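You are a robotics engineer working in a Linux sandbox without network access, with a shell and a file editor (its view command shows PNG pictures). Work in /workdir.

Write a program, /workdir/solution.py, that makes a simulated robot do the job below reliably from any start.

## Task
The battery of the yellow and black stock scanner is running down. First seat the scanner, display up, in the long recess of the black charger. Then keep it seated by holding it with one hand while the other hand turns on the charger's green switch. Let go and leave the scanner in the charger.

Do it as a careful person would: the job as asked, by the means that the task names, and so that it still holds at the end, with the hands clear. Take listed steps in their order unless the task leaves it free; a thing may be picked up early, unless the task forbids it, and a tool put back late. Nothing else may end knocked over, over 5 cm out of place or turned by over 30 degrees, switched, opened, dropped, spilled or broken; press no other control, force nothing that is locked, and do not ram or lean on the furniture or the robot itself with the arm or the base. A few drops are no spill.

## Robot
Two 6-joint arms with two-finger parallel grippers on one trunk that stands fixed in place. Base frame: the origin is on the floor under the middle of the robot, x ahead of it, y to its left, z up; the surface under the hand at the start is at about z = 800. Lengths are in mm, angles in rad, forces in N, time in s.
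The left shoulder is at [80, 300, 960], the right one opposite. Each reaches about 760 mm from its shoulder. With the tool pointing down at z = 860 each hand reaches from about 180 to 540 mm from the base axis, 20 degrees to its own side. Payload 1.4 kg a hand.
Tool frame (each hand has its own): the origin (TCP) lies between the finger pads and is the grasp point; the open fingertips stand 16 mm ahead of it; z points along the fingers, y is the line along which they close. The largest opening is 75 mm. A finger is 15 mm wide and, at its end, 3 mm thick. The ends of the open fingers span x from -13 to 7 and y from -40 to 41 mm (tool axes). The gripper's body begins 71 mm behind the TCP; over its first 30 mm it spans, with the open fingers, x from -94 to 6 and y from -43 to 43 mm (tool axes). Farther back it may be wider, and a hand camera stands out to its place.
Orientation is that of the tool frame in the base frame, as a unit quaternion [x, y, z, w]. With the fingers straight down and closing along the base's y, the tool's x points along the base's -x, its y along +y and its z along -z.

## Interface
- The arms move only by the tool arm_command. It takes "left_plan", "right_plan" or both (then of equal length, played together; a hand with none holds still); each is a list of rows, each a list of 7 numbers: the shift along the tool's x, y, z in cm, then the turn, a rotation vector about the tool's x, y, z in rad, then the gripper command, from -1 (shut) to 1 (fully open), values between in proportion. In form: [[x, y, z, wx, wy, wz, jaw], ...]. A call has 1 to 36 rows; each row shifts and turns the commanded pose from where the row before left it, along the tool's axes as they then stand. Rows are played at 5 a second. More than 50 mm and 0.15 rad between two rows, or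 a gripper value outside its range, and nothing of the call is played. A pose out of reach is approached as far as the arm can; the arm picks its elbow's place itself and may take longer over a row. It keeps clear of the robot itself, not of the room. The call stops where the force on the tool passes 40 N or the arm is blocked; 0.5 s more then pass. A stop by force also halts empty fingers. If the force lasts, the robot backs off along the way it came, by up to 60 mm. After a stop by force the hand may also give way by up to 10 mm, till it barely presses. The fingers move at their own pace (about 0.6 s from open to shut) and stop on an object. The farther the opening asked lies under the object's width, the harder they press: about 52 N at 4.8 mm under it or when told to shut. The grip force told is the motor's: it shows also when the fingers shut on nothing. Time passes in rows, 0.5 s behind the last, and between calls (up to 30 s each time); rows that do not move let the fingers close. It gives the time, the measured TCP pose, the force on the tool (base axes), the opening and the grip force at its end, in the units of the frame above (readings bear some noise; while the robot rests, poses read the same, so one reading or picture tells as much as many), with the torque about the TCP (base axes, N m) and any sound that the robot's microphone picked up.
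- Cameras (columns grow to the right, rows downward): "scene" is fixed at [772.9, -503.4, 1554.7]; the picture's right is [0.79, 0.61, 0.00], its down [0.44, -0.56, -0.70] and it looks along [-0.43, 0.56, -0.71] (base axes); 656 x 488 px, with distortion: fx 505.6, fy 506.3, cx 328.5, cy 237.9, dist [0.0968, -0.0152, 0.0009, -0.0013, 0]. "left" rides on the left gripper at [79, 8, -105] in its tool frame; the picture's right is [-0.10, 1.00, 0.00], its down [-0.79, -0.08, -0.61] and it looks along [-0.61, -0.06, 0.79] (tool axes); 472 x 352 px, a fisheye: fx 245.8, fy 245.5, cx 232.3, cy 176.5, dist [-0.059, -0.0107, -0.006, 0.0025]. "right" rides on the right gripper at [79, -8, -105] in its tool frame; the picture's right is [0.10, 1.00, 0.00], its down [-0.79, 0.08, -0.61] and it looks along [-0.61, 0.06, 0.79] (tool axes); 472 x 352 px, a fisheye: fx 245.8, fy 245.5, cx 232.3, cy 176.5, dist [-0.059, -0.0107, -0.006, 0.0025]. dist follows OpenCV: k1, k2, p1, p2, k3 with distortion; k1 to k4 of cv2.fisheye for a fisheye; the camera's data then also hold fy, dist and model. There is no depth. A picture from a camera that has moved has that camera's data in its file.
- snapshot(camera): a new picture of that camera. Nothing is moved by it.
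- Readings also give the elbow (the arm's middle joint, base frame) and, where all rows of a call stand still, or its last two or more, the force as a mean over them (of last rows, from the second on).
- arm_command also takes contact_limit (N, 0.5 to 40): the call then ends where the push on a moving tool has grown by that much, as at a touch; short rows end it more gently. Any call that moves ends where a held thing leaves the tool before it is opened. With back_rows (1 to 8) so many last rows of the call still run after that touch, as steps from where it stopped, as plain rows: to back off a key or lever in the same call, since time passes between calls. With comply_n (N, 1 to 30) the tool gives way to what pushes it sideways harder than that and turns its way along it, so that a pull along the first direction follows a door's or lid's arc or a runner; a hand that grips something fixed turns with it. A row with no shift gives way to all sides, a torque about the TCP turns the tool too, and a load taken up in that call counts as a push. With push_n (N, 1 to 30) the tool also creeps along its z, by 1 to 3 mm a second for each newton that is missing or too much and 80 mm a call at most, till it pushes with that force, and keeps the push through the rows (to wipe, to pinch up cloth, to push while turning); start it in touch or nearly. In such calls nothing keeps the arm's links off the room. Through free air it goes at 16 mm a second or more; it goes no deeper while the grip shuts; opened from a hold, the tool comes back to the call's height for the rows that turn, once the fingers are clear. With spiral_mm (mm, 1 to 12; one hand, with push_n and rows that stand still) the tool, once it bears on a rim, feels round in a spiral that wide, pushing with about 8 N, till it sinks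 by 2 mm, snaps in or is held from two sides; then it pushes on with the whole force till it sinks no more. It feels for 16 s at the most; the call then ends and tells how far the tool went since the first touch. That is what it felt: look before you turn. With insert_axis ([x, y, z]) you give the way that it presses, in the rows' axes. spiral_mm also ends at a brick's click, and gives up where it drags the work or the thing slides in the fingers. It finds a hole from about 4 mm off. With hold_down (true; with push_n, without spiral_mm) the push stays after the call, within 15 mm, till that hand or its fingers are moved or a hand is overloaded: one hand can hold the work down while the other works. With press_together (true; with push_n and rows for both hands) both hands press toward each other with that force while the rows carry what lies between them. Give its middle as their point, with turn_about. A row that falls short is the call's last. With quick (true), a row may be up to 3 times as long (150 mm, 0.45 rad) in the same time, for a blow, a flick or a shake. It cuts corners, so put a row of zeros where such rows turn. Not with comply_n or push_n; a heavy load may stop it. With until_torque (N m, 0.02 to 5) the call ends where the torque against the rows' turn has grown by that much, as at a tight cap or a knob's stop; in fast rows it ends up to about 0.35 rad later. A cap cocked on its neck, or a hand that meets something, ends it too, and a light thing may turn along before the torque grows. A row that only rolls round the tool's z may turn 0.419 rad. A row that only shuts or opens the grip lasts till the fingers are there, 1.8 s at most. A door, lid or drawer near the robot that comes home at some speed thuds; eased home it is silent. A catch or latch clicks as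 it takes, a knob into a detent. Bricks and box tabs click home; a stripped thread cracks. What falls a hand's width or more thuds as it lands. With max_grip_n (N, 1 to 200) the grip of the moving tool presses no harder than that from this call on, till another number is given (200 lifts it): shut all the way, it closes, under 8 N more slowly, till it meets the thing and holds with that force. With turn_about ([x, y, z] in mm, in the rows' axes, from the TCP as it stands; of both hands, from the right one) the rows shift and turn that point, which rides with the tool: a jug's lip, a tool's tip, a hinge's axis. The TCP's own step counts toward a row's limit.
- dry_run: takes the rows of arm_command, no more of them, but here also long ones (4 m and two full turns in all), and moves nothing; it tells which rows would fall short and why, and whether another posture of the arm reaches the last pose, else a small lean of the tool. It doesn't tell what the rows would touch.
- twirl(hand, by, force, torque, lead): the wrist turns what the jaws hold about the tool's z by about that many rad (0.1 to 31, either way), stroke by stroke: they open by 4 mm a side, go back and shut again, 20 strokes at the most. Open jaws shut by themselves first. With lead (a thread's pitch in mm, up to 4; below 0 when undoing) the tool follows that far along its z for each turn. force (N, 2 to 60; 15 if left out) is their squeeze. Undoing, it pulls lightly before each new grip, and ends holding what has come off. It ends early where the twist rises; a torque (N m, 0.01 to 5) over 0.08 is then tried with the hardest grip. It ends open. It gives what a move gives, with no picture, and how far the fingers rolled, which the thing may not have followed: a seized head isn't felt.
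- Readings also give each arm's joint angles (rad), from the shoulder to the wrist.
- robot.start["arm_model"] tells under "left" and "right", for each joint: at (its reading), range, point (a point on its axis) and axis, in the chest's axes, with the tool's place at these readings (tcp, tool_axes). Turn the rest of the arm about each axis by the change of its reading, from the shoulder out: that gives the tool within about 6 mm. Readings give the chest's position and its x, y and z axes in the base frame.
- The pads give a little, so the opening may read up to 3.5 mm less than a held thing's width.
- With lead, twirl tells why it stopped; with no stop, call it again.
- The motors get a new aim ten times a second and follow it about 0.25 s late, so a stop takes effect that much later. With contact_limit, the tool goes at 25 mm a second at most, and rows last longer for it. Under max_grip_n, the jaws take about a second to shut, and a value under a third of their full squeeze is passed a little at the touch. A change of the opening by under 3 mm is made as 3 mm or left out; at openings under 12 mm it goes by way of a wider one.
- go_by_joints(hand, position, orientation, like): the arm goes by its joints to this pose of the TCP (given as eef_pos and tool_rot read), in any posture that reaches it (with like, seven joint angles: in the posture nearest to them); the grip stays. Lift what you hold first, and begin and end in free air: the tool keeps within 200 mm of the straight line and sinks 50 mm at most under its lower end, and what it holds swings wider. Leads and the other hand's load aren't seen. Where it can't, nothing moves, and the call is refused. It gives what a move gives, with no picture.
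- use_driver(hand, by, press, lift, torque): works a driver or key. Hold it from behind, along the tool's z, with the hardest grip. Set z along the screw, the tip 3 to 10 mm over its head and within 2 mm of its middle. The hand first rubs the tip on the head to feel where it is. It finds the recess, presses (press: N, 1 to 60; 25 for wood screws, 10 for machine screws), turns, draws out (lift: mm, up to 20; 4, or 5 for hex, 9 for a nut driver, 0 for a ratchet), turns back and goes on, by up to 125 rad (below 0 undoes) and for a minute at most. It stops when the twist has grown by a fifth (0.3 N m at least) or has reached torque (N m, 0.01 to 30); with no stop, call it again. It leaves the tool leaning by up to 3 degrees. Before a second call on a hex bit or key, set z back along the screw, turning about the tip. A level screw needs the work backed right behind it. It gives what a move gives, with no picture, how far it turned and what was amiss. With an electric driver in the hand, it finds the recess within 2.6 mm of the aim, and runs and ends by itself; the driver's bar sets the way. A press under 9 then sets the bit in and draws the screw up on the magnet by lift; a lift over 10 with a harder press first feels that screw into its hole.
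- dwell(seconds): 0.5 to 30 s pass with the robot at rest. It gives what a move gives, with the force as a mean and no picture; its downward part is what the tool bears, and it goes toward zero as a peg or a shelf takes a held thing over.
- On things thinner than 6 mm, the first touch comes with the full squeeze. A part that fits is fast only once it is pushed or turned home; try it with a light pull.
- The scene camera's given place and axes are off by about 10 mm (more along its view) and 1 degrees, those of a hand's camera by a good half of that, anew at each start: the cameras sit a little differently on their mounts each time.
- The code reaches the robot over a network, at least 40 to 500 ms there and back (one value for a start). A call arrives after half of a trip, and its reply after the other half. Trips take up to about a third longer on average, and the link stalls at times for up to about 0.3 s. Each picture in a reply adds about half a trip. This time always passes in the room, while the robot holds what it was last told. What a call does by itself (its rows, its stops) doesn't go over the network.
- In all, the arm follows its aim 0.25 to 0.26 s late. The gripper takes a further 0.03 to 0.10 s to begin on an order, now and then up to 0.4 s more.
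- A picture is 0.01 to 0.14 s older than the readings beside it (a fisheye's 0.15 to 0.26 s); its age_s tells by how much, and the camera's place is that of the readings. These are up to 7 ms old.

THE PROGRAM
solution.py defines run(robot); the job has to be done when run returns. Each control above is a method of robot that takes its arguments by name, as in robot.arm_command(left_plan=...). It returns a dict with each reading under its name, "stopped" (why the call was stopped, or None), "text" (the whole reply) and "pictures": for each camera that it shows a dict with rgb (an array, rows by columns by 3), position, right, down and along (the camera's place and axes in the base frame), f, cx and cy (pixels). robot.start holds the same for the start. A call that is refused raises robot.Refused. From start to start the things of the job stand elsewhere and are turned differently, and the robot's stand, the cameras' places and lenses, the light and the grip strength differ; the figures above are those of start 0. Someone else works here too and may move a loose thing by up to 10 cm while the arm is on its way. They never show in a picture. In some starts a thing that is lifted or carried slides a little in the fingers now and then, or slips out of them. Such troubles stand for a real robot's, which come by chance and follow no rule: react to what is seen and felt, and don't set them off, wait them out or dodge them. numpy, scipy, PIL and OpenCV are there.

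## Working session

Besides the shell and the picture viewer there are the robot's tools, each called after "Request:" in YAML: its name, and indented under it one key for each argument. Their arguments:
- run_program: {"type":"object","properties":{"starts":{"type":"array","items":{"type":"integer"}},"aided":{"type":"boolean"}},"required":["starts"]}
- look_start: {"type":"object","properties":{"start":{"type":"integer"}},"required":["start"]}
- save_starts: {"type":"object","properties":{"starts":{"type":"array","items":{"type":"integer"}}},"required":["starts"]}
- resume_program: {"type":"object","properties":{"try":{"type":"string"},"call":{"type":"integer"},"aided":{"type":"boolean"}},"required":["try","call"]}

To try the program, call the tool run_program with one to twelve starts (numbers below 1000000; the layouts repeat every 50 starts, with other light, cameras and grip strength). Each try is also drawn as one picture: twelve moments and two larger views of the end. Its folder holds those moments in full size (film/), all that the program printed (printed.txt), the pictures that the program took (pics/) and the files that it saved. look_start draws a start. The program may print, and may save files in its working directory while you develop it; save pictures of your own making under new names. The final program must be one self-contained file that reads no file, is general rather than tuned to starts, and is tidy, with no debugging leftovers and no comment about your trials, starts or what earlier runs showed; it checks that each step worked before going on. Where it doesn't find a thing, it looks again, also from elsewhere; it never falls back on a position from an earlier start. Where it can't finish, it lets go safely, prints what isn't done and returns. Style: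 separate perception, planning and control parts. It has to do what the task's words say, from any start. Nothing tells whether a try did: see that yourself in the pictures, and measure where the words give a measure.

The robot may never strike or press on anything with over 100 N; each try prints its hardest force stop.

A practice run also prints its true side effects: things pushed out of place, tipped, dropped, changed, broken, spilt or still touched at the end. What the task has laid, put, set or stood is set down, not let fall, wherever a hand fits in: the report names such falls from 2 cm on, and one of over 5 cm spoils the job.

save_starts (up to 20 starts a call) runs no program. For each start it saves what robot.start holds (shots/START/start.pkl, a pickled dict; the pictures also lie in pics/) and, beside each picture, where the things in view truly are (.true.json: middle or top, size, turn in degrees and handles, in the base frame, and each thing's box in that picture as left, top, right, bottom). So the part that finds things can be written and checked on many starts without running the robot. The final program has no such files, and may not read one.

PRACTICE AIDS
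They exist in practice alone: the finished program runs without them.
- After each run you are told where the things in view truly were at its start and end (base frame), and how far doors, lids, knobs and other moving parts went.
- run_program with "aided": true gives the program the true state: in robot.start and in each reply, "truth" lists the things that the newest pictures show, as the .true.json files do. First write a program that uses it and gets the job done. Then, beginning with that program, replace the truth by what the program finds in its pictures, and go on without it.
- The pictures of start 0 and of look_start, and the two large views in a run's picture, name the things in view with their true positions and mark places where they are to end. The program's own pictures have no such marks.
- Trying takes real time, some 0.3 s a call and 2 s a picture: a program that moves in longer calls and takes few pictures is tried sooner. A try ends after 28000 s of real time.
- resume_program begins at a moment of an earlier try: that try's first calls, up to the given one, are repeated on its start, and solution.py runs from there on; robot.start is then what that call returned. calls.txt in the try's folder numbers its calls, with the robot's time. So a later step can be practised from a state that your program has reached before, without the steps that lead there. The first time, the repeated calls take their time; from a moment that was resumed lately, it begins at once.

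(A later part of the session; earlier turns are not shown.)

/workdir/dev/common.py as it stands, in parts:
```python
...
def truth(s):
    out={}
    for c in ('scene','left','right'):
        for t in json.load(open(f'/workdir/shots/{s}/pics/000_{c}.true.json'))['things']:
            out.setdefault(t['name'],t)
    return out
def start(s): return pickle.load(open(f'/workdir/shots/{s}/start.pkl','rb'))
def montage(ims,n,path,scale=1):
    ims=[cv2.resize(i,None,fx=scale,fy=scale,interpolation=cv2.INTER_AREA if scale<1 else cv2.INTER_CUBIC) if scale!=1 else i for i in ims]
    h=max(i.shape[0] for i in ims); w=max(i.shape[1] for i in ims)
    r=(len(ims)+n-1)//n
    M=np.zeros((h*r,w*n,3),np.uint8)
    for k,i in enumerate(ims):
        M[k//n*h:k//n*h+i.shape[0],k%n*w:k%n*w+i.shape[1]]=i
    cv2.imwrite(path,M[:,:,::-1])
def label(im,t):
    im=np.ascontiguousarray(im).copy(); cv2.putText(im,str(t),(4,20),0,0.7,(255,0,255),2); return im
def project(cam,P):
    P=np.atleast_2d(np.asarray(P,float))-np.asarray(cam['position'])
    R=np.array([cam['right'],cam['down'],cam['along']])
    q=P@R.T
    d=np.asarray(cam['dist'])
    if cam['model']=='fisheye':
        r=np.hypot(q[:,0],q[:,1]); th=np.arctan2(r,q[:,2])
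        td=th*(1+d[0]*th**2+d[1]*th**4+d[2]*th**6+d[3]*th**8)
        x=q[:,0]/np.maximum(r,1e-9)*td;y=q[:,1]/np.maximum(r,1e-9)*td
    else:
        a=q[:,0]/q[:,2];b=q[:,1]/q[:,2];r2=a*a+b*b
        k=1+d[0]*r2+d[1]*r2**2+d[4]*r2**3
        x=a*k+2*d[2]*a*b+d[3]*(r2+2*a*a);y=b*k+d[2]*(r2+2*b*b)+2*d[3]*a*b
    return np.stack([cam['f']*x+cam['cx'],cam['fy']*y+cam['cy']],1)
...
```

```bash
cd /workdir/dev; python -c "
from common import *
ims=[]
for s in (2,7,16,22,34,47):
    S=start(s); ims.append(label(S['pictures']['scene']['rgb'],s))
montage(ims,3,'../view/a.png')
ims=[]
for s in (2,7,16,22,34,47,11,23):
    S=start(s); ims.append(label(S['pictures']['left']['rgb'],s))
montage(ims,4,'../view/b.png')
"; cat cal3.py | head -40
```

```text
from common import *
from track0 import *
D=np.radians
PAR=pickle.load(open('par.pkl','rb'))
PAR.update(ax0=-60,ax1=98,ay0=-55,ay1=55,az=30,kx0=58,kx1=95,ky0=-18,ky1=18,kz=180,ex0=8,ex1=36,ey0=-45,ey1=45,ez0=175,ez1=240,nx0=-45,nx1=30,ny0=-35,ny1=35,nz=48,mz0=145,mz1=180,my=14)
def gauge(p):
    lv=apply(pose(Rot.from_euler('y',-28,degrees=True).as_matrix(),[60,-40,30]),box((-4.5,4.5),(-7.5,7.5),(0,30),4))
    return [Part(box((p['ax0'],p['ax1']),(p['ay0'],p['ay1']),(0,p['az']),5),'dark'),Part(box((p['kx0'],p['kx1']),(p['ky0'],p['ky1']),(25,p['kz']),4),'dark'),
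      Part(box((p['ex0'],p['ex1']),(p['ey0'],p['ey1']),(p['ez0'],p['ez1']),6),'dark'),Part(lv,'red'),Part(box((p['nx0'],p['nx1']),(p['ny0'],p['ny1']),(p['az'],p['nz'])),'light'),
      Part(box((5,p['kx0']),(-p['my'],p['my']),(p['mz0'],p['mz1']),3),'dark')]
G=[]
for s in [0,4,14,15,17,18,24,26,28,29,30,33,46,48]:
    S=start(s);T=truth(s);a=T['stock scanner'];b=T['scanner cradle'];k=T['thickness gauge lifting knob']['centre']
    th=[Thing(scanner,place(*a['centre'][:2],800,a['yaw']+90),[.3,.3,.01,1e-5,1e-5,D(.3)]),Thing(charger,place(*b['top'][:2],800,0),[.01]*3+[1e-5]*3)]
    v=View(S['pictures']['scene'],[10]*3+[D(1)]*3);coarse(v,th,[t.build(PAR) for t in th],3,2);fit([([v],th)],PAR);v.T0=v.T.copy();v.sig=np.array([3]*3+[D(.2)]*3)
    th.append(Thing(gauge,place(k[0],k[1]-40,800,0),[.01]*3+[1e-5]*3));G.append(([v],th))
L=pickle.load(open('../runs/005_start9/log.pkl','rb'))
th=[Thing(scanner,place(380,108,800,-86),[.3,.3,.01,1e-5,1e-5,D(.3)]),Thing(charger,place(638,0,800,0),[.01]*3+[1e-5]*3)]
vs=[];last=dict(L[0])
for i,r in enumerate(L):
    last.update(r)
    for c,p in r.get('pictures',{}).items():
        if i in(2,4,6,12,14) :
            v=View(p,[5]*3+[D(1)]*3);v.tool=pose(Rot.from_quat(last[c+'_tool_rot']).as_matrix(),last[c+'_eef_pos']);v.op=last[c+'_opening'];v.TR=v.T.copy()
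            v.T=nudge(v.tool,np.r_[3,7,-5,D([1.7,3.3,-1.4])])@np.linalg.inv(v.tool)@v.T;v.T0=v.T.copy()
            v.extra=[(v.T@np.linalg.inv(v.TR)@v.tool,handblock(v.op))];coarse(v,th,[t.build(PAR) for t in th],2,2);vs.append(v)
fit([(vs,th)],PAR);th.append(Thing(gauge,place(445,380,800,0),[.01]*3+[1e-5]*3));G.append((vs,th))
free=list(PAR)[-24:]
sd=fit(G,PAR,free,psig=8,sched=(10,10,7,7,5,4,4,3,3,2,2,2))
print({k:(round(float(PAR[k]),1),round(float(x),2)) for k,x in zip(free,sd)})
ims=[]
for v in [G[k][0][0] for k in (1,2,4,11)]+[vs[k] for k in (0,1,2,4)]:
    v.S=[s for s in v.S if s['ti']==2];ims.append(draw(v,size=480))
montage(ims,4,'../view/a.png')
```

View /workdir/view/a.png

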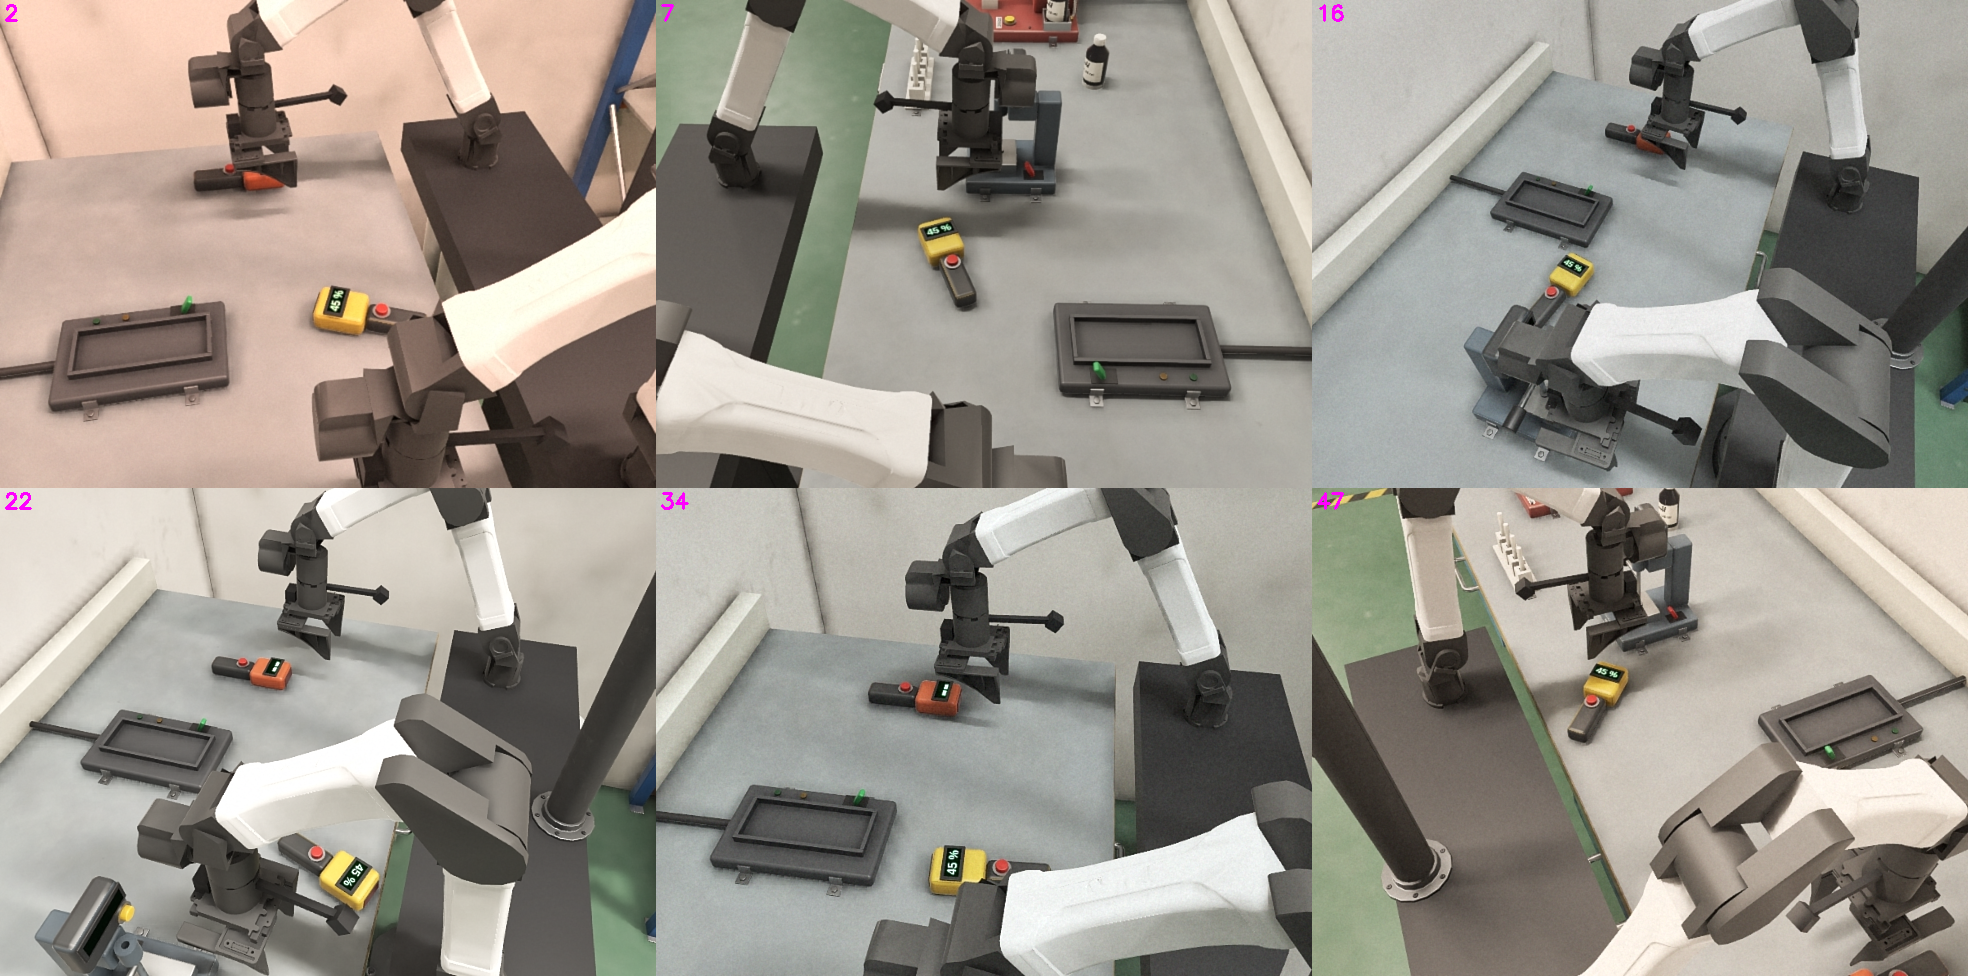

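View /workdir/view/b.png

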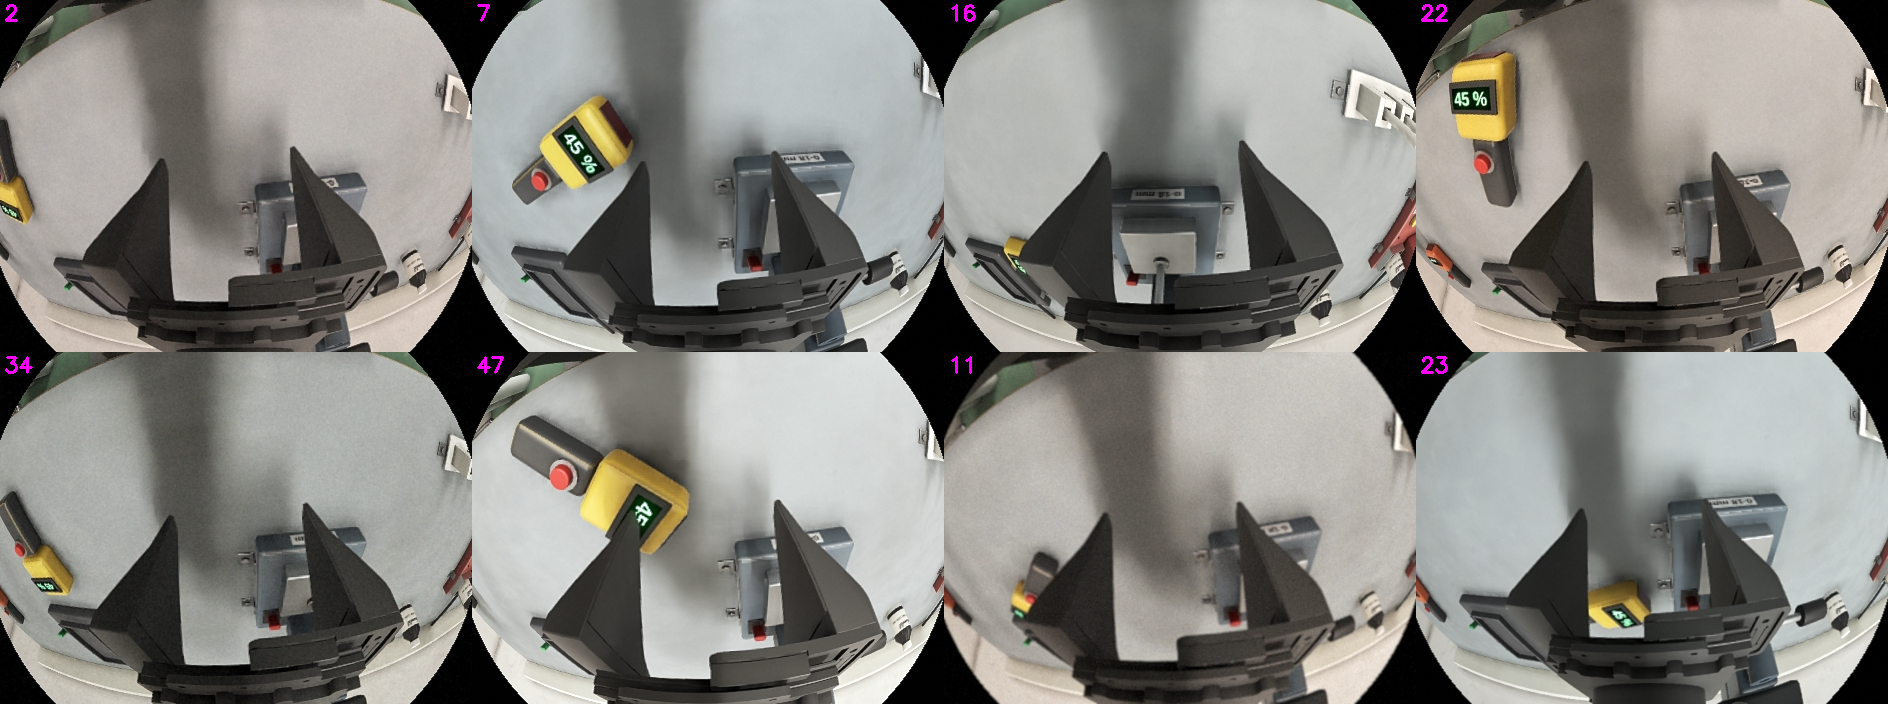

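```bash
mkdir -p /workdir/dev/src && cd /workdir/dev/src && cat > a_geometry.py <<'EOF'
"""Seat the stock scanner in its charger, hold it there, and switch the charger on.

The left hand lays the scanner in the recess and keeps hold of it; the right hand watches with its
camera and then pushes the green lever over. Shape models are fitted to the pictures, which tells
where the things are and also where the soft arms truly stand.

Lengths are in mm. A pose is a 4 x 4 matrix, in the base frame unless said otherwise. A step is a
shift and a rotation vector (six numbers, base axes).
"""
import itertools
from collections import namedtuple
from functools import cached_property, lru_cache

import cv2
import numpy as np
from numpy.linalg import inv, norm
from scipy.ndimage import map_coordinates
from scipy.spatial import ConvexHull
from scipy.spatial.transform import Rotation


class Trouble(Exception):
    """A step of the job could not be done."""


# ======================================================================================
# Geometry
# ======================================================================================

def pose(rotation, position):
    T = np.eye(4)
    T[:3, :3], T[:3, 3] = rotation, position
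    return T


def spin(vector):
    return cv2.Rodrigues(np.array(vector, float))[0]


def shift(x=0, y=0, z=0):
    return pose(np.eye(3), (x, y, z))


def turn(axis, degrees):
    return pose(spin(np.eye(3)['xyz'.index(axis)] * np.radians(degrees)), (0, 0, 0))


def pointing(heading, tilt=0):
    """A tool that points down, with its fingers swung by `tilt` degrees toward `heading`."""
    return turn('z', heading) @ turn('y', 180 - tilt)


def apply(T, points):
    return np.asarray(points, float) @ T[:3, :3].T + T[:3, 3]


def nudge(T, step):
    return pose(spin(step[3:]) @ T[:3, :3], T[:3, 3] + step[:3])


def gap(goal, start):
    """The step that nudges `start` into `goal`."""
    rotation = Rotation.from_matrix(goal[:3, :3] @ start[:3, :3].T)
    return np.concatenate([goal[:3, 3] - start[:3, 3], rotation.as_rotvec()])


def apart(a, b):
    """How far two poses lie apart, in mm and in degrees."""
    step = gap(a, b)
    return norm(step[:3]), np.degrees(norm(step[3:]))


def line(start, goal, mm=15, degrees=5):
    """Evenly spaced poses from just after `start` up to `goal`."""
    far, turned = apart(goal, start)
    count = int(np.ceil(max(far / mm, turned / degrees, 1)))
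    step = gap(goal, start) / count
    return [nudge(start, step * k) for k in range(1, count + 1)]


def unit(vectors):
    return vectors / np.maximum(norm(vectors, axis=-1, keepdims=True), 1e-9)


def heading_of(T):
    return np.degrees(np.arctan2(T[1, 0], T[0, 0]))


# ======================================================================================
# Shapes
# ======================================================================================

BENCH = 800
OCTANT = unit(np.array([v for v in itertools.product(range(4), repeat=3) if sum(v) == 3], float))
SIGNS = np.array(list(itertools.product((-1, 1), repeat=3)))


def box(x, y, z, radius=0):
    """The corner points of a box, given its ranges and the rounding of its edges."""
    low, high = np.sort([x, y, z]).T
    corners = np.where(SIGNS > 0, high - radius, low + radius).astype(float)
    return np.unique(np.vstack(corners[:, None] + radius * OCTANT * SIGNS[:, None]), axis=0)


def disc(x, y, z, radius):
    angles = np.arange(16) * np.pi / 8
    return np.array([(x + radius * np.cos(a), y + radius * np.sin(a), h) for h in z for a in angles])


def grid(x, y, z):
    return np.array(list(itertools.product(x, y, z)), float)


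class Part:
    """A convex solid, or a flat wall with the direction that it faces.

    Its tone names the colour channel in which it stands out from what lies around it.
    """

    def __init__(self, corners, tone=None, facing=None):
        self.corners, self.tone, self.facing = np.asarray(corners, float), tone, facing

    @cached_property
    def planes(self):
        return np.unique(ConvexHull(self.corners).equations.round(4), axis=0)

    @cached_property
    def skin(self):
        """Points spread over the surface."""
        mix = np.array([m for m in itertools.product(range(9), repeat=3) if sum(m) == 8]) / 8
        points = np.vstack([self.corners, *(mix @ self.corners[ConvexHull(self.corners).simplices])])
        _, first = np.unique((points / 11).round(), axis=0, return_index=True)
        return points[first]


# A shape has parts, and spots by which it is first picked out: (colour, weight, points).
Shape = namedtuple('Shape', 'parts spots')

# The scanner's origin is under its middle; x runs from the handle to the yellow head.
HANDLE_WIDTH, HEAD_WIDTH = 34.5, 59.5
SCANNER = Shape(
    [Part(box((8, 82), (-29.7, 29.7), (0, 36), 9), 'yellow'),
     Part(box((-82.3, 16), (-17.2, 17.2), (0, 31), 8), 'dark'),
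     Part(box((37.7, 67.2), (-27.7, 27.7), (35.5, 37.7)), 'dark'),
     Part(disc(-14.7, 0, (31, 36), 12.3), 'light'),
     Part(disc(-14.7, 0, (36, 40.3), 8.6), 'red')],
    [('yellow', 4, grid((18, 30, 74), (-18, 0, 18), (35,))),
     ('dark', 1, grid((43, 62), (-21, 21), (37,))),
     ('dark', 3, grid((-72, -60, -48, -36), (-6, 6), (28,))),
     ('red', 2, grid((-15,), (0,), (39,)))])

# The charger's origin is on the bench under the middle of the recess; x runs away from the lever.
RECESS_FLOOR, RIM = 25, 36
LEVER_PIVOT, LEVER_THROW = (-53, -55, 25), 28


def lever(degrees, pivot=LEVER_PIVOT):
    return apply(shift(*pivot) @ turn('y', degrees), box((-4.5, 4.5), (-7.5, 7.5), (0, 30.6), 4.4))


def charger_parts(lever_degrees):
    parts = [Part(box((-112.3, 116.2), (-69.3, 69.3), (0, 25), 5.6), 'dark')]
    if lever_degrees is not None:
        parts.append(Part(lever(lever_degrees), 'green'))
    z = (RECESS_FLOOR, RIM)
    for s in (-1, 1):
        parts += [Part(box((-93, 93), (33 * s, 39 * s), z)), Part(box((87 * s, 93 * s), (-39, 39), z))]
        for x, y, out in ((93, 39, s), (87, 33, -s)):
            parts += [Part(box((-x, x), (y * s, y * s), z), 'wall', (0, out, 0)),
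                      Part(box((x * s, x * s), (-y, y), z), 'wall', (out, 0, 0))]
    return parts


CHARGER = Shape(
    charger_parts(-LEVER_THROW),
    [('dark', 4, grid((-100, -35, 35, 104), (-57, 0, 57), (24,))),
     ('light', 2, grid((-138, 142), (-45, 45), (12,))),
     ('light', 2, grid((-100, 0, 100), (-95, 95), (12,))),
     ('green', 2, grid((-62,), (-55,), (42,)))])

# The tall thickness gauge is only in the way. Its origin is under its rod; x runs to its column.
GAUGE = Shape(
    [Part(box((-60, 100), (-60, 60), (0, 31), 5), 'dark'),
     Part(box((60, 99), (-18, 18), (25, 169), 4), 'dark'),
     Part(box((10, 60), (-18, 18), (133, 167), 3), 'dark'),
     Part(box((8, 39), (-39, 39), (172, 234), 6), 'dark'),
     Part(lever(-LEVER_THROW, (60, -40, 30)), 'red'),
     Part(box((-46, 26), (-36, 36), (31, 50))),
     Part(box((-12, 12), (-12, 12), (50, 200))),
     Part(box((-14, 14), (0, 82), (101, 129)))],
    [('dark', 3, grid((-50, 0, 45, 90), (-51, 51), (24,))),
     ('dark', 1, grid((80,), (0,), (70, 110, 150))),
     ('dark', 1.5, grid((23,), (-25, 25), (190, 220))),
     ('light', 1.5, grid((-85,), (-45, 0, 45), (10,))),
     ('light', 1.5, grid((-30, 20, 70), (-88, 88), (10,))),
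     ('red', 1.5, grid((51,), (-40,), (47,)))])

CAMERA_AXES = np.array([(-0.0985, 0.995, 0), (-0.788, -0.078, -0.611), (-0.609, -0.060, 0.791)]).T


def camera_mount(side):
    """The nominal pose of a hand's camera in the tool frame; side is 1 for left, -1 for right."""
    axes = np.diag([1, side, 1]) @ CAMERA_AXES @ np.diag([side, 1, 1])
    return pose(Rotation.from_matrix(axes).as_matrix(), (79.3, 8 * side, -104.4))


@lru_cache(maxsize=None)
def hand_parts(side, opening):
    """The gripper in the tool frame. Its last part is the camera."""
    tip, neck = grid((7, -4.8), (0, 2.9), (16,)), grid((7, -23.6), (0, 6.9), (-8.7,))
    root = np.vstack([grid((7, -65.8), (4, 23.3), (-62.5,)), grid((7, -65.8), (4, 23.3), (-49,))])
    solids = []
    for s in (-1, 1):
        for corners, tone in ((np.vstack([tip, neck]), 'dark'), (np.vstack([neck, root]), 'dark'),
                              (box((-94, -60), (0, 23.3), (-68, -60)), None)):
            solids.append(((corners + (0, opening / 2, 0)) * (1, s, 1), tone))
    solids += [(box((-20, 7), (opening / 2 - 35, opening / 2 + 23.3), (-67.4, -62.8)), 'dark'),
               (box((-8, -0.6), (-37.3, 43.5), (-77.4, -69.4)), 'dark'),
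               (box((-94, -3), (-44, 44), (-100, -69)), None),
               (disc(-43.4, 0, (-200, -100), 32), None),
               (box((-20, 75), (-6, 14), (-135, -108)), None),
               (box((72, 101), (-6, 22), (-130, -99), 8), None)]
    return [Part(corners * (1, side, 1), tone) for corners, tone in solids]


EOF
cat > b_perception.py <<'EOF'
# ======================================================================================
# Perception
# ======================================================================================

def doubt(across, up, tilt, yaw):
    """The standard deviations of a pose's step, from mm and degrees."""
    return np.concatenate([(across, across, up), np.radians((tilt, tilt, yaw))]) + 1e-6


KNOWN, LYING, LOOSE = doubt(0, 0, 0, 0), doubt(6, 0, 0, 4), doubt(6, 6, 4, 4)
TONES = ('dark', 'light', 'wall', 'yellow', 'red', 'green')
Outline = namedtuple('Outline', 'pixels normals tones owners motion')


class Body:
    """Parts at an estimated pose, with the doubt in that pose."""

    def __init__(self, parts, T, spread=KNOWN):
        self.parts, self.T, self.spread = parts, T, spread


class View:
    """A picture, and the estimated pose of its camera with the doubt in that pose."""

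    def __init__(self, picture, T, spread, blockers=()):
        """`blockers` are the corner points of convex things that hide what is behind them."""
        self.lens, self.T, self.spread = picture, T, spread
        rgb = cv2.GaussianBlur(picture['rgb'].astype(np.float32), (0, 0), 0.7)
        self.free = self._unblocked(rgb.shape[:2], blockers)
        plain = rgb[self.free & (np.ptp(rgb, axis=2) < 0.3 * rgb.max(2)) & (rgb.mean(2) > 90)]
        self.rgb = rgb * 160 / np.median(plain, axis=0) if len(plain) else rgb
        r, g, b = np.moveaxis(self.rgb, 2, 0)
        grey = (r + g + b) / 3
        self.tones = np.stack([-grey, grey, -3 * grey, (r + g) / 2 - b, r - (g + b) / 2, g - (r + b) / 2])

    def _unblocked(self, size, blockers):
        rows, columns = np.indices(size)
        free = np.zeros(size, np.uint8)
        free[3:-3, 3:-3] = 1
        if self.lens['model'] == 'fisheye':
            free[np.hypot(columns - self.lens['cx'], rows - self.lens['cy']) > 0.92 * self.lens['f']] = 0
        for corners in blockers:
            ahead = unit(apply(inv(self.T), corners))[:, 2] > (0.1 if self.lens['model'] == 'fisheye' else 0.5)
            if ahead.sum() > 2:
                hull = cv2.convexHull(self.project(corners[ahead]).round().astype(np.int32))
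                cv2.fillConvexPoly(free, hull, 0)
        return cv2.erode(free, np.ones((5, 5), np.uint8)) > 0

    def project(self, points):
        x, y, z = ((points - self.T[:3, 3]) @ self.T[:3, :3]).T
        lens, k = self.lens, self.lens['dist']
        if lens['model'] == 'fisheye':
            r = np.maximum(np.hypot(x, y), 1e-9)
            angle = np.minimum(np.arctan2(r, z), 1.4)
            scale = angle * np.polyval([k[3], k[2], k[1], k[0], 1], angle ** 2) / r
            u, v = x * scale, y * scale
        else:
            x, y = x / np.maximum(z, 1), y / np.maximum(z, 1)
            r2 = x * x + y * y
            scale = np.polyval([k[4], k[1], k[0], 1], np.minimum(r2, 1.5))
            u = x * scale + 2 * k[2] * x * y + k[3] * (r2 + 2 * x * x)
            v = y * scale + 2 * k[3] * x * y + k[2] * (r2 + 2 * y * y)
        return np.stack([lens['f'] * u + lens['cx'], lens['fy'] * v + lens['cy']], 1)

    def cells(self, pixels):
        """Row and column indices of pixels; those off the picture fall on its border."""
        columns, rows = np.moveaxis(pixels.round().clip(0, np.array(self.free.shape[::-1]) - 1), -1, 0)
        return rows.astype(int), columns.astype(int)

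    @cached_property
    def colours(self):
        """For each colour, how well each pixel has it: from -1 to 1, and 0 where the view is blocked."""
        r, g, b = np.moveaxis(self.rgb, 2, 0)
        light = ((r + g + b) / 3 - 115) / 25
        maps = {'light': light, 'dark': -light,
                'yellow': np.minimum((g - b) / (r + 20) - 0.25, g / (r + 1) - 0.62) * 8,
                'red': ((r - np.maximum(g, b)) / (r + 20) - 0.22) * 8,
                'green': ((g - np.maximum(r, b)) / (g + 20) - 0.18) * 8}
        return {name: (np.clip(m, -1, 1) * self.free).astype(np.float32) for name, m in maps.items()}


def search(view, shape, height=BENCH, cell=5, rim=32):
    """The upright pose at which the shape's spots best have their colours, and a score up to 1."""
    xs, ys = np.arange(200 - rim * cell, 800 + rim * cell, cell), np.arange(-300 - rim * cell, 520 + rim * cell, cell)
    ground = np.stack(np.meshgrid(xs, ys, [height], indexing='ij'), -1).reshape(-1, 3)
    maps, spots = {}, []
    for colour, weight, points in shape.spots:
        for x, y, z in points:
            if (colour, z) not in maps:
                flat = view.colours[colour][view.cells(view.project(ground + (0, 0, z)))].reshape(len(xs), -1)
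                if colour in ('red', 'green'):
                    flat = cv2.dilate(flat, np.ones((3, 3), np.uint8))
                maps[colour, z] = cv2.blur(flat, (2, 2))
            spots.append((maps[colour, z] * np.float32(weight / len(points)), x, y))
    best, found = -np.inf, None
    for yaw in np.arange(0, 360, 7.5):
        total, rotation = 0, turn('z', yaw)
        for flat, x, y in spots:
            i, j = (rotation[:2, :2] @ (x, y) / cell).round().astype(int) + rim
            total = total + flat[i:i + len(xs) - 2 * rim, j:j + len(ys) - 2 * rim]
        if total.max() > best:
            i, j = np.unravel_index(total.argmax(), total.shape)
            best, found = total.max(), shift(xs[i + rim], ys[j + rim], height) @ rotation
    return found, best / sum(weight for _, weight, _ in shape.spots)


def silhouette(part, eye, spacing):
    """Points on a part's outline as seen from `eye`, the outline's direction and the way out of it."""
    corners, middle = part.corners, part.corners.mean(0)
    rays = unit(corners - eye)
    along = unit(rays.mean(0))
    if (rays @ along).min() < 0.05 or (part.facing and unit(eye - middle) @ part.facing < 0.15):
        return np.zeros((3, 0, 3))
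    across = np.linalg.svd(along[None])[2][1:]
    flat = (1000 * rays @ across.T / (rays @ along)[:, None]).astype(np.float32)
    first = cv2.convexHull(flat, returnPoints=False)[:, 0]
    second = np.roll(first, -1)
    arcs = np.concatenate([[0], np.cumsum(norm(rays[second] - rays[first], axis=1))])
    at = np.interp(np.arange(spacing / 2, arcs[-1], spacing), arcs, np.arange(len(arcs)))
    edge, share = at.astype(int), at[:, None] % 1
    sides = corners[second[edge]] - corners[first[edge]]
    points = corners[first[edge]] + share * sides
    out = np.cross(sides, points - eye)
    return np.array([points, unit(sides), unit(out * np.sum(out * (points - middle), 1, keepdims=True))])


def hidden(points, eye, part):
    """Which points the part hides from the eye."""
    rays = eye - points
    depth = points @ part.planes[:, :3].T + part.planes[:, 3] + 0.3
    slope = rays @ part.planes[:, :3].T
    cut = -depth / np.where(np.abs(slope) < 1e-9, 1e-9, slope)
    return np.where(slope < 0, 1, cut).min(1).clip(None, 1) > np.where(slope < 0, cut, 0).max(1).clip(0)


def outline(view, bodies):
    """The visible edges of the bodies, and how they move in the picture with each body and the camera."""
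    pieces = []
    for owner, body in enumerate(bodies):
        eye = apply(inv(body.T), view.T[:3, 3])
        for part in body.parts:
            if part.tone:
                points, sides, out = silhouette(part, eye, 4 / view.lens['f']) @ body.T[:3, :3].T
                labels = np.tile((TONES.index(part.tone), owner), (len(points), 1))
                pieces.append(np.hstack([points + body.T[:3, 3], sides, out, labels]))
    table = np.vstack(pieces)
    table = table[view.free[view.cells(view.project(table[:, :3]))]]
    for body in bodies:
        back = inv(body.T)
        for part in body.parts:
            if not part.facing:
                table = table[~hidden(apply(back, table[:, :3]), apply(back, view.T[:3, 3]), part)]
    points, sides, out, (tones, owners) = table[:, :3], table[:, 3:6], table[:, 6:9], table[:, 9:].T.astype(int)
    pixels = view.project(points)
    slope = np.stack([view.project(points + 0.1 * axis) - pixels for axis in np.eye(3)], 2) / 0.1
    normals = unit(np.einsum('nij,nj->ni', slope, sides))[:, ::-1] * (1, -1)
    normals *= np.sign(np.einsum('ni,nij,nj->n', normals, slope, out))[:, None]
    shares = [owners == k for k in range(len(bodies))] + [-np.ones(len(points))]
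    motion = [share[:, None, None] * np.dstack([slope, np.cross((points - item.T[:3, 3])[:, None], slope)])
              for share, item in zip(shares, [*bodies, view])]
    return Outline(pixels, normals, tones, owners, np.dstack(motion))


def edge_offsets(view, edges, reach):
    """How far each edge lies off its place along its normal, and how clearly it shows, from 0 to 1."""
    steps = np.arange(-reach - 1, reach + 1.01, 0.5)
    places = edges.pixels[:, None] + steps[:, None] * edges.normals[:, None]
    tones = np.broadcast_to(edges.tones[:, None], places.shape[:2])
    sideways = edges.normals[:, None, ::-1] * (1, -1)
    profile = np.mean([map_coordinates(view.tones, [tones, *(places + k * sideways).T[::-1].swapaxes(1, 2)],
                                       order=1, mode='nearest') for k in (-1, 0, 1)], 0)
    fall = profile[:, :-2] - profile[:, 2:]
    before, here, after, steps = fall[:, :-2], fall[:, 1:-1], fall[:, 2:], steps[2:-2]
    merit = ((here >= before) & (here > after)) * np.sqrt(here.clip(0)) * np.exp(-0.5 * (steps / reach) ** 2)
    best = np.arange(len(merit)), merit.argmax(1)
    fine = (before - after)[best] / np.minimum((before - 2 * here + after)[best], -1e-6)
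    return steps[best[1]] + 0.25 * fine.clip(-1, 1), (merit[best] > 0) * ((here[best] - 3) / 10).clip(0, 1)


def rough_step(view, edges, spread, draws=1500):
    """Of random steps drawn within the doubt, the one that best lays the outline on the picture."""
    random = np.random.default_rng(0)
    mean, covariance = np.zeros(len(spread)), np.eye(len(spread))
    thin = 1 + len(edges.pixels) // 400
    pixels, normals, tones, _, motion = (field[::thin] for field in edges)
    for blur in (6, 4, 3, 2, 1.5):
        slopes = np.gradient([cv2.GaussianBlur(tone, (0, 0), blur) * blur for tone in view.tones], axis=(2, 1))
        trials = random.multivariate_normal(mean, covariance, draws)
        rows, columns = view.cells(pixels + np.tensordot(trials * spread, motion, (1, 2)))
        fall = -sum(slope[tones, rows, columns] * normal for slope, normal in zip(slopes, normals.T))
        merit = thin * np.sum(np.tanh(fall / 25) * view.free[rows, columns], 1) - np.sum(trials ** 2, 1)
        elite = trials[np.argsort(-merit)[:50]]
        mean, covariance = elite.mean(0), 1.5 * np.cov(elite.T)
    return elite[:5].mean(0) * spread


def fit(view, bodies):
    """Move the bodies and the camera, within their doubt, till the outlines lie on the picture's edges.

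    Returns for each body the number of outline points that met an edge, and their share of all.
    """
    items = [*bodies, view]
    priors, spread = [item.T for item in items], np.concatenate([item.spread for item in items])
    for reach in (None, 7, 5, 4, 3, 2, 2):
        edges = outline(view, bodies)
        if len(edges.pixels) < 12:
            return [(0, 0.0)] * len(bodies)
        if reach is None:
            step = rough_step(view, edges, spread)
        else:
            offsets, clarity = edge_offsets(view, edges, reach)
            weights = 2 * clarity / (1 + (4 * offsets / reach) ** 2) ** 2
            J = np.einsum('ni,nij->nj', edges.normals, edges.motion) * spread
            strayed = np.concatenate([gap(item.T, prior) for item, prior in zip(items, priors)]) / spread
            step = spread * np.linalg.solve(J.T * weights @ J + np.eye(len(spread)), J.T * weights @ offsets - strayed)
        for item, own in zip(items, step.reshape(-1, 6)):
            item.T = nudge(item.T, own)
    met = (clarity > 0.3) & (np.abs(offsets) < 1)
    return [(met[edges.owners == k].sum(), met[edges.owners == k].sum() / max(np.sum(edges.owners == k), 1))
            for k in range(len(bodies))]


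EOF
cat > c_kin.py <<'EOF'
class Linkage:
    """The joints of one arm, from the robot's own model of it."""

    JOINTS = [0, 1, 3, 4, 5, 6]

    def __init__(self, start, name):
        model = start['arm_model'][name]
        chest = pose(np.array(start['chest axes']).T, start['chest position'])
        self.zero, self.limits, points, axes = (np.array(model[key])[self.JOINTS] for key in ('at', 'range', 'point', 'axis'))
        self.points, self.axes = apply(chest, points), unit(axes @ chest[:3, :3].T)
        self.tool = chest @ pose(Rotation.from_matrix(np.array(model['tool_axes']).T).as_matrix(), model['tcp'])

    def forward(self, joints):
        """The tool's pose, and a point on each joint's axis with that axis."""
        T, points, axes = np.eye(4), [], []
        for point, axis, angle in zip(self.points, self.axes, joints - self.zero):
            points.append(apply(T, point))
            axes.append(T[:3, :3] @ axis)
            rotation = spin(axis * angle)
            T = T @ pose(rotation, point - rotation @ point)
        return T @ self.tool, np.array(points), np.array(axes)

    def solve(self, goal, joints):
        """The joint angles near `joints` that put the tool at `goal`, whatever their limits; or None."""
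        for _ in range(25):
            T, points, axes = self.forward(joints)
            error = gap(goal, T) * (1, 1, 1, 200, 200, 200)
            if norm(error) < 0.2:
                return joints
            J = np.hstack([np.cross(axes, T[:3, 3] - points), 200 * axes])
            step = np.linalg.solve(J @ J.T + 4 * np.eye(6), J @ error)
            joints = joints + step / max(1, 2 * np.abs(step).max())
        return None

    def links(self, joints):
        """The arm up to the wrist as rods: (one end, other end, radius)."""
        T, points, axes = self.forward(joints)
        wrist = apply(T, (-43.4, 0, -166.7))
        return [(points[0], points[1], 45), (points[1], points[2], 42), (points[2], points[3], 50),
                (points[3], wrist, 38), (wrist, wrist + 72 * unit(points[4] - wrist), 40)]


EOF
cat > ../build.py <<'EOF'
import glob,sys
src=''.join(open(f).read() for f in sorted(glob.glob('/workdir/dev/src/*.py')))
open('/workdir/dev/main.py','w').write(src)
if len(sys.argv)>1:
    extra=open('/workdir/dev/harness.py').read() if sys.argv[1]=='debug' else ''
    open('/workdir/solution.py','w').write(src+extra)
EOF
cd ..; python build.py; cat > vis.py <<'EOF'
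import numpy as np,cv2
import main as M
def draw(v,bodies,size=480,pad=12,full=False):
    e=M.outline(v,bodies);rgb=v.lens['rgb'].copy();rgb[~v.free]=(rgb[~v.free]*0.6+[0,0,60]).astype(np.uint8)
    if not len(e.pixels): return rgb
    off,w=M.edge_offsets(v,e,2);U=e.pixels;lo=U.min(0)-pad;hi=U.max(0)+pad
    if full: lo=np.zeros(2);hi=np.array(rgb.shape[1::-1],float)
    z=size/(hi-lo).max()
    im=cv2.warpAffine(rgb,np.array([[z,0,-z*lo[0]],[0,z,-z*lo[1]]]),tuple(((hi-lo)*z).astype(int)),flags=cv2.INTER_CUBIC)
    for u,o,c in zip(U,off,w):
        cv2.circle(im,tuple(((u-lo)*z).round().astype(int)),1,(0,255,255) if c>0.3 and abs(o)<1 else (255,0,255),-1)
    return im
def campose(p): return M.pose(M.Rotation.from_matrix(np.array([p['right'],p['down'],p['along']]).T).as_matrix(),p['position'])
def toolpose(r,h): return M.pose(M.Rotation.from_quat(r[h+'_tool_rot']).as_matrix(),r[h+'_eef_pos'])
def truthpose(T,n):
    if n=='scanner': a=T['stock scanner'];return M.shift(*a['centre'][:2],800)@M.turn('z',a['yaw']+90)
    if n=='charger': return M.shift(*T['scanner cradle']['top'][:2],800)
    c=T['scanner cradle']['top'];return M.shift(c[0]-193,c[1]+380,800)
def fmt(v): v=np.array(v,float);return np.r_[v[:3],np.degrees(v[3:])].round(1).tolist()
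EOF
cat > p1.py <<'EOF'
from common import *
from vis import *
from main import *
import time,sys
BALL=unit(grid(*[(-1,0,1)]*3))
def blockers(S):
    out=[]
    for h,side in(('left',1),('right',-1)):
        L=Linkage(S,h);q=np.array(S[h+'_joint angles'])[L.JOINTS]
        out+=[np.vstack([a+r*BALL,b+r*BALL]) for a,b,r in L.links(q)]+[apply(toolpose(S,h),p.corners) for p in hand_parts(side,75)]
    return out
ims=[]
for s in range(50):
    S=start(s);T=truth(s);p=S['pictures']['scene'];row=[]
    for n,sh in(('charger',CHARGER),('scanner',SCANNER),('gauge',GAUGE)):
        t=time.time();v=View(p,campose(p),doubt(4,4,.3,.3),blockers(S));P,sc=search(v,sh);t1=time.time()-t
        b=Body(sh.parts,P,LYING);(c,f),=fit(v,[b]);e=gap(b.T,truthpose(T,n))
        row.append(f'{n[0]} {sc:.2f} n{c:3d} {f:.2f} e{norm(e[:2]):4.0f} {np.degrees(e[5]):6.1f}')
        if n==sys.argv[1] and s in map(int,sys.argv[2:]): ims.append(label(draw(v,[b],full=True,size=656),s))
    print(s,' | '.join(row),round(t1,2),round(time.time()-t,2))
montage(ims,3,'../view/a.png')
EOF
python p1.py gauge 2 7 16 22 0 47
```

```text
0 c 0.70 n197 0.81 e  14   -0.6 | s 0.87 n 54 0.82 e  15   -1.3 | g 0.70 n 91 0.71 e  14    0.7 0.13 0.39
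1 c 0.97 n203 0.85 e  15   -0.4 | s 0.90 n 95 0.86 e  16    0.7 | g 0.50 n 20 0.28 e 158 -173.1 0.1 0.27
2 c 1.00 n238 0.89 e  18   -0.2 | s 0.95 n 82 0.85 e  29   -0.8 | g 0.48 n 14 0.12 e 405  168.9 0.11 0.3
3 c 0.78 n163 0.57 e  43   -0.2 | s 0.76 n 55 0.57 e  62   -2.7 | g 0.60 n 29 0.26 e 103   45.7 0.12 0.28
4 c 0.91 n227 0.88 e   8   -0.4 | s 0.94 n 79 0.88 e  12   -0.1 | g 0.68 n 24 0.17 e 162  172.6 0.1 0.3
5 c 0.85 n224 0.80 e   9   -0.6 | s 0.75 n 83 0.93 e   6   -0.6 | g 0.72 n 95 0.68 e  13    0.7 0.11 0.31
6 c 0.95 n195 0.85 e  15   -0.0 | s 0.93 n 87 0.91 e  17    0.2 | g 0.41 n 13 0.08 e 384  172.3 0.13 0.4
7 c 0.97 n221 0.83 e  11   -0.3 | s 0.94 n 84 0.89 e  20   -0.1 | g 0.59 n 20 0.14 e 119  178.4 0.14 0.42
8 c 0.86 n252 0.85 e  17    0.1 | s 0.70 n 85 0.89 e  23    0.4 | g 0.49 n 14 0.15 e  72 -112.6 0.14 0.39
9 c 0.90 n256 0.89 e  17    0.9 | s 0.88 n102 0.92 e  18    1.2 | g 0.53 n 19 0.09 e 319  105.4 0.15 0.48
10 c 0.99 n235 0.92 e  14   -0.5 | s 0.86 n 89 0.92 e  16   -1.0 | g 0.63 n 15 0.12 e 366   94.6 0.16 0.46
11 c 0.94 n257 0.95 e   2   -0.5 | s 0.93 n111 0.93 e  11   -0.5 | g 0.49 n 10 0.07 e 319  -49.6 0.22 0.56
12 c 0.92 n272 0.94 e  10    0.6 | s 0.95 n 89 0.90 e  17    0.1 | g 0.53 n 12 0.09 e 466 -155.5 0.12 0.33
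13 c 0.95 n236 0.87 e   9    1.1 | s 0.69 n108 0.96 e  11    0.9 | g 0.61 n 81 0.65 e   5    0.6 0.11 0.29
14 c 0.84 n222 0.77 e  12   -0.7 | s 0.88 n 83 0.86 e  27   -0.0 | g 0.77 n 58 0.37 e  25   15.8 0.11 0.31
15 c 0.77 n194 0.77 e  12    0.8 | s 0.80 n 70 0.93 e  18    1.1 | g 0.71 n 86 0.72 e  18   -0.1 0.13 0.32
16 c 0.98 n171 0.94 e   6   -0.3 | s 0.94 n 59 0.89 e  16    0.3 | g 0.54 n 20 0.22 e 221   82.8 0.11 0.29
17 c 0.92 n221 0.84 e   7    0.1 | s 0.89 n 81 0.90 e   7    0.8 | g 0.82 n109 0.80 e   4   -0.4 0.11 0.29
18 c 0.84 n236 0.86 e   4    0.2 | s 0.96 n 84 0.81 e   8    0.0 | g 0.82 n 15 0.13 e 120  111.2 0.15 0.35
19 c 0.91 n245 0.84 e   6   -0.3 | s 0.68 n 86 0.88 e   5   -0.4 | g 0.55 n 35 0.39 e  13   27.9 0.11 0.27
20 c 0.97 n196 0.87 e   5    0.9 | s 0.89 n 77 0.94 e  12    1.3 | g 0.53 n 19 0.27 e 110   73.5 0.11 0.26
21 c 0.91 n162 0.55 e  28   -0.7 | s 0.70 n 78 0.82 e  26   -0.8 | g 0.63 n 42 0.37 e  86   23.1 0.11 0.29
22 c 0.85 n164 0.95 e  17    0.5 | s 0.40 n 12 0.17 e 111  134.5 | g 0.46 n  9 0.16 e 228  -68.9 0.11 0.3
23 c 0.83 n165 0.90 e   9   -0.5 | s 0.89 n 60 0.87 e   2   -0.8 | g 0.59 n 17 0.30 e 101   82.8 0.11 0.27
24 c 0.89 n231 0.85 e  10    0.4 | s 0.95 n 74 0.81 e  14   -0.4 | g 0.67 n 88 0.57 e  11    2.5 0.1 0.29
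25 c 0.96 n206 0.85 e  11    0.5 | s 0.95 n 94 0.90 e   8    0.7 | g 0.47 n 38 0.28 e 402    0.9 0.11 0.28
26 c 0.67 n189 0.77 e  15   -0.2 | s 0.78 n 43 0.61 e  33    4.8 | g 0.68 n 77 0.58 e  27    2.1 0.11 0.28
27 c 0.76 n198 0.85 e  12    0.1 | s 0.50 n  7 0.28 e 453   82.1 | g 0.38 n 18 0.58 e  18    7.7 0.14 0.33
28 c 0.88 n221 0.84 e  13   -0.2 | s 0.85 n 64 0.90 e  14   -0.4 | g 0.68 n100 0.74 e   9    0.0 0.1 0.29
29 c 0.78 n222 0.84 e   9   -1.3 | s 0.83 n 80 0.82 e  13   -1.6 | g 0.76 n 89 0.56 e  31   -0.2 0.1 0.28
30 c 0.82 n233 0.84 e  10    0.3 | s 0.90 n 92 0.88 e  11    1.0 | g 0.79 n108 0.68 e  14    0.4 0.14 0.41
31 c 0.86 n270 0.96 e  14   -0.4 | s 0.95 n 99 0.87 e  13    0.3 | g 0.49 n  4 0.04 e 356 -172.2 0.1 0.27
32 c 0.78 n262 0.86 e  27   -0.4 | s 0.45 n 88 0.90 e  25   -0.5 | g 0.75 n 87 0.57 e  37    3.4 0.1 0.29
33 c 0.52 n215 0.82 e   4   -0.2 | s 0.60 n 75 0.82 e   6   -0.7 | g 0.76 n102 0.70 e   5   -0.5 0.11 0.29
34 c 1.00 n253 0.92 e  16   -0.9 | s 0.76 n 70 0.93 e   7   -1.6 | g 0.50 n  8 0.12 e 682 -126.9 0.1 0.25
35 c 1.00 n248 0.95 e   5    0.1 | s 0.95 n100 0.85 e   5   -0.6 | g 0.72 n 30 0.18 e 236 -113.7 0.11 0.3
36 c 0.96 n182 0.86 e  16   -0.4 | s 0.93 n 70 0.84 e  15    0.3 | g 0.52 n  7 0.06 e 241 -159.9 0.13 0.32
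37 c 0.94 n237 0.85 e   6   -0.2 | s 0.95 n 93 0.74 e   8    0.5 | g 0.46 n  1 0.01 e 506 -142.7 0.14 0.36
38 c 0.99 n232 0.85 e  17    0.5 | s 0.99 n 75 0.77 e  19   -0.1 | g 0.66 n 23 0.20 e  70   64.6 0.11 0.28
39 c 0.97 n218 0.85 e  11   -0.4 | s 0.92 n 94 0.86 e  18   -0.6 | g 0.50 n 14 0.10 e 363   79.0 0.11 0.28
40 c 0.86 n216 0.84 e  11   -0.4 | s 0.89 n 92 0.92 e  10   -0.0 | g 0.65 n 83 0.69 e  18   -0.7 0.11 0.31
41 c 0.82 n223 0.79 e   5    0.4 | s 0.64 n 96 0.93 e  11    0.5 | g 0.64 n 91 0.75 e  11    0.8 0.1 0.28
42 c 0.88 n198 0.88 e  12    0.0 | s 0.95 n 68 0.78 e  19    0.6 | g 0.67 n 20 0.22 e 244   87.5 0.11 0.28
43 c 0.94 n226 0.78 e   7    0.5 | s 0.92 n 83 0.81 e   5    0.8 | g 0.52 n 30 0.35 e  27   15.0 0.11 0.29
44 c 0.89 n185 0.84 e  10   -0.3 | s 0.76 n 91 0.94 e  11    0.3 | g 0.39 n 17 0.44 e  30   11.9 0.1 0.25
45 c 0.86 n231 0.85 e  14   -1.2 | s 0.90 n 91 0.88 e  13   -1.4 | g 0.70 n 96 0.76 e  24   -1.8 0.1 0.28
46 c 0.86 n248 0.83 e  20    0.1 | s 0.90 n 77 0.82 e  18   -0.1 | g 0.69 n107 0.71 e  26    0.8 0.12 0.32
47 c 0.60 n184 0.85 e  18   -0.8 | s 0.81 n 69 0.77 e  24   -0.2 | g 0.55 n 86 0.80 e  29   -1.6 0.1 0.28
48 c 0.86 n252 0.85 e   7    0.5 | s 0.86 n 87 0.94 e   6    0.5 | g 0.71 n116 0.75 e   3    0.5 0.11 0.28
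49 c 0.95 n175 0.96 e  37    1.0 | s 0.54 n  8 0.14 e  53   76.5 | g 0.52 n 62 0.62 e  29    1.4 0.1 0.37
```

```bash
cd /workdir/dev; sed -i 's/doubt(4,4,.3,.3)/doubt(8,8,.7,.7)/; s/for s in range(50)/for s in map(int,sys.argv[2:])/' p1.py; python p1.py scanner 3 21 22 27 49 32
```

```text
3 c 0.78 n220 0.77 e  44    0.2 | s 0.76 n 61 0.64 e  62   -2.3 | g 0.60 n 29 0.26 e 103   48.9 0.11 0.28
21 c 0.91 n230 0.79 e  25    0.1 | s 0.70 n 81 0.85 e  29   -0.6 | g 0.63 n 39 0.35 e  90   21.8 0.11 0.28
22 c 0.85 n162 0.95 e  22    0.3 | s 0.40 n 13 0.19 e 112  135.1 | g 0.46 n  9 0.15 e 228  -69.4 0.11 0.26
27 c 0.76 n199 0.85 e  17   -0.3 | s 0.50 n  8 0.33 e 454   81.4 | g 0.38 n 18 0.62 e  19    6.5 0.1 0.25
49 c 0.95 n171 0.94 e  41    1.0 | s 0.54 n  8 0.13 e  53   76.1 | g 0.52 n 62 0.62 e  30    1.6 0.12 0.31
32 c 0.78 n245 0.79 e  34   -0.4 | s 0.45 n 88 0.90 e  25   -0.4 | g 0.75 n 90 0.59 e  37    2.6 0.1 0.3
```

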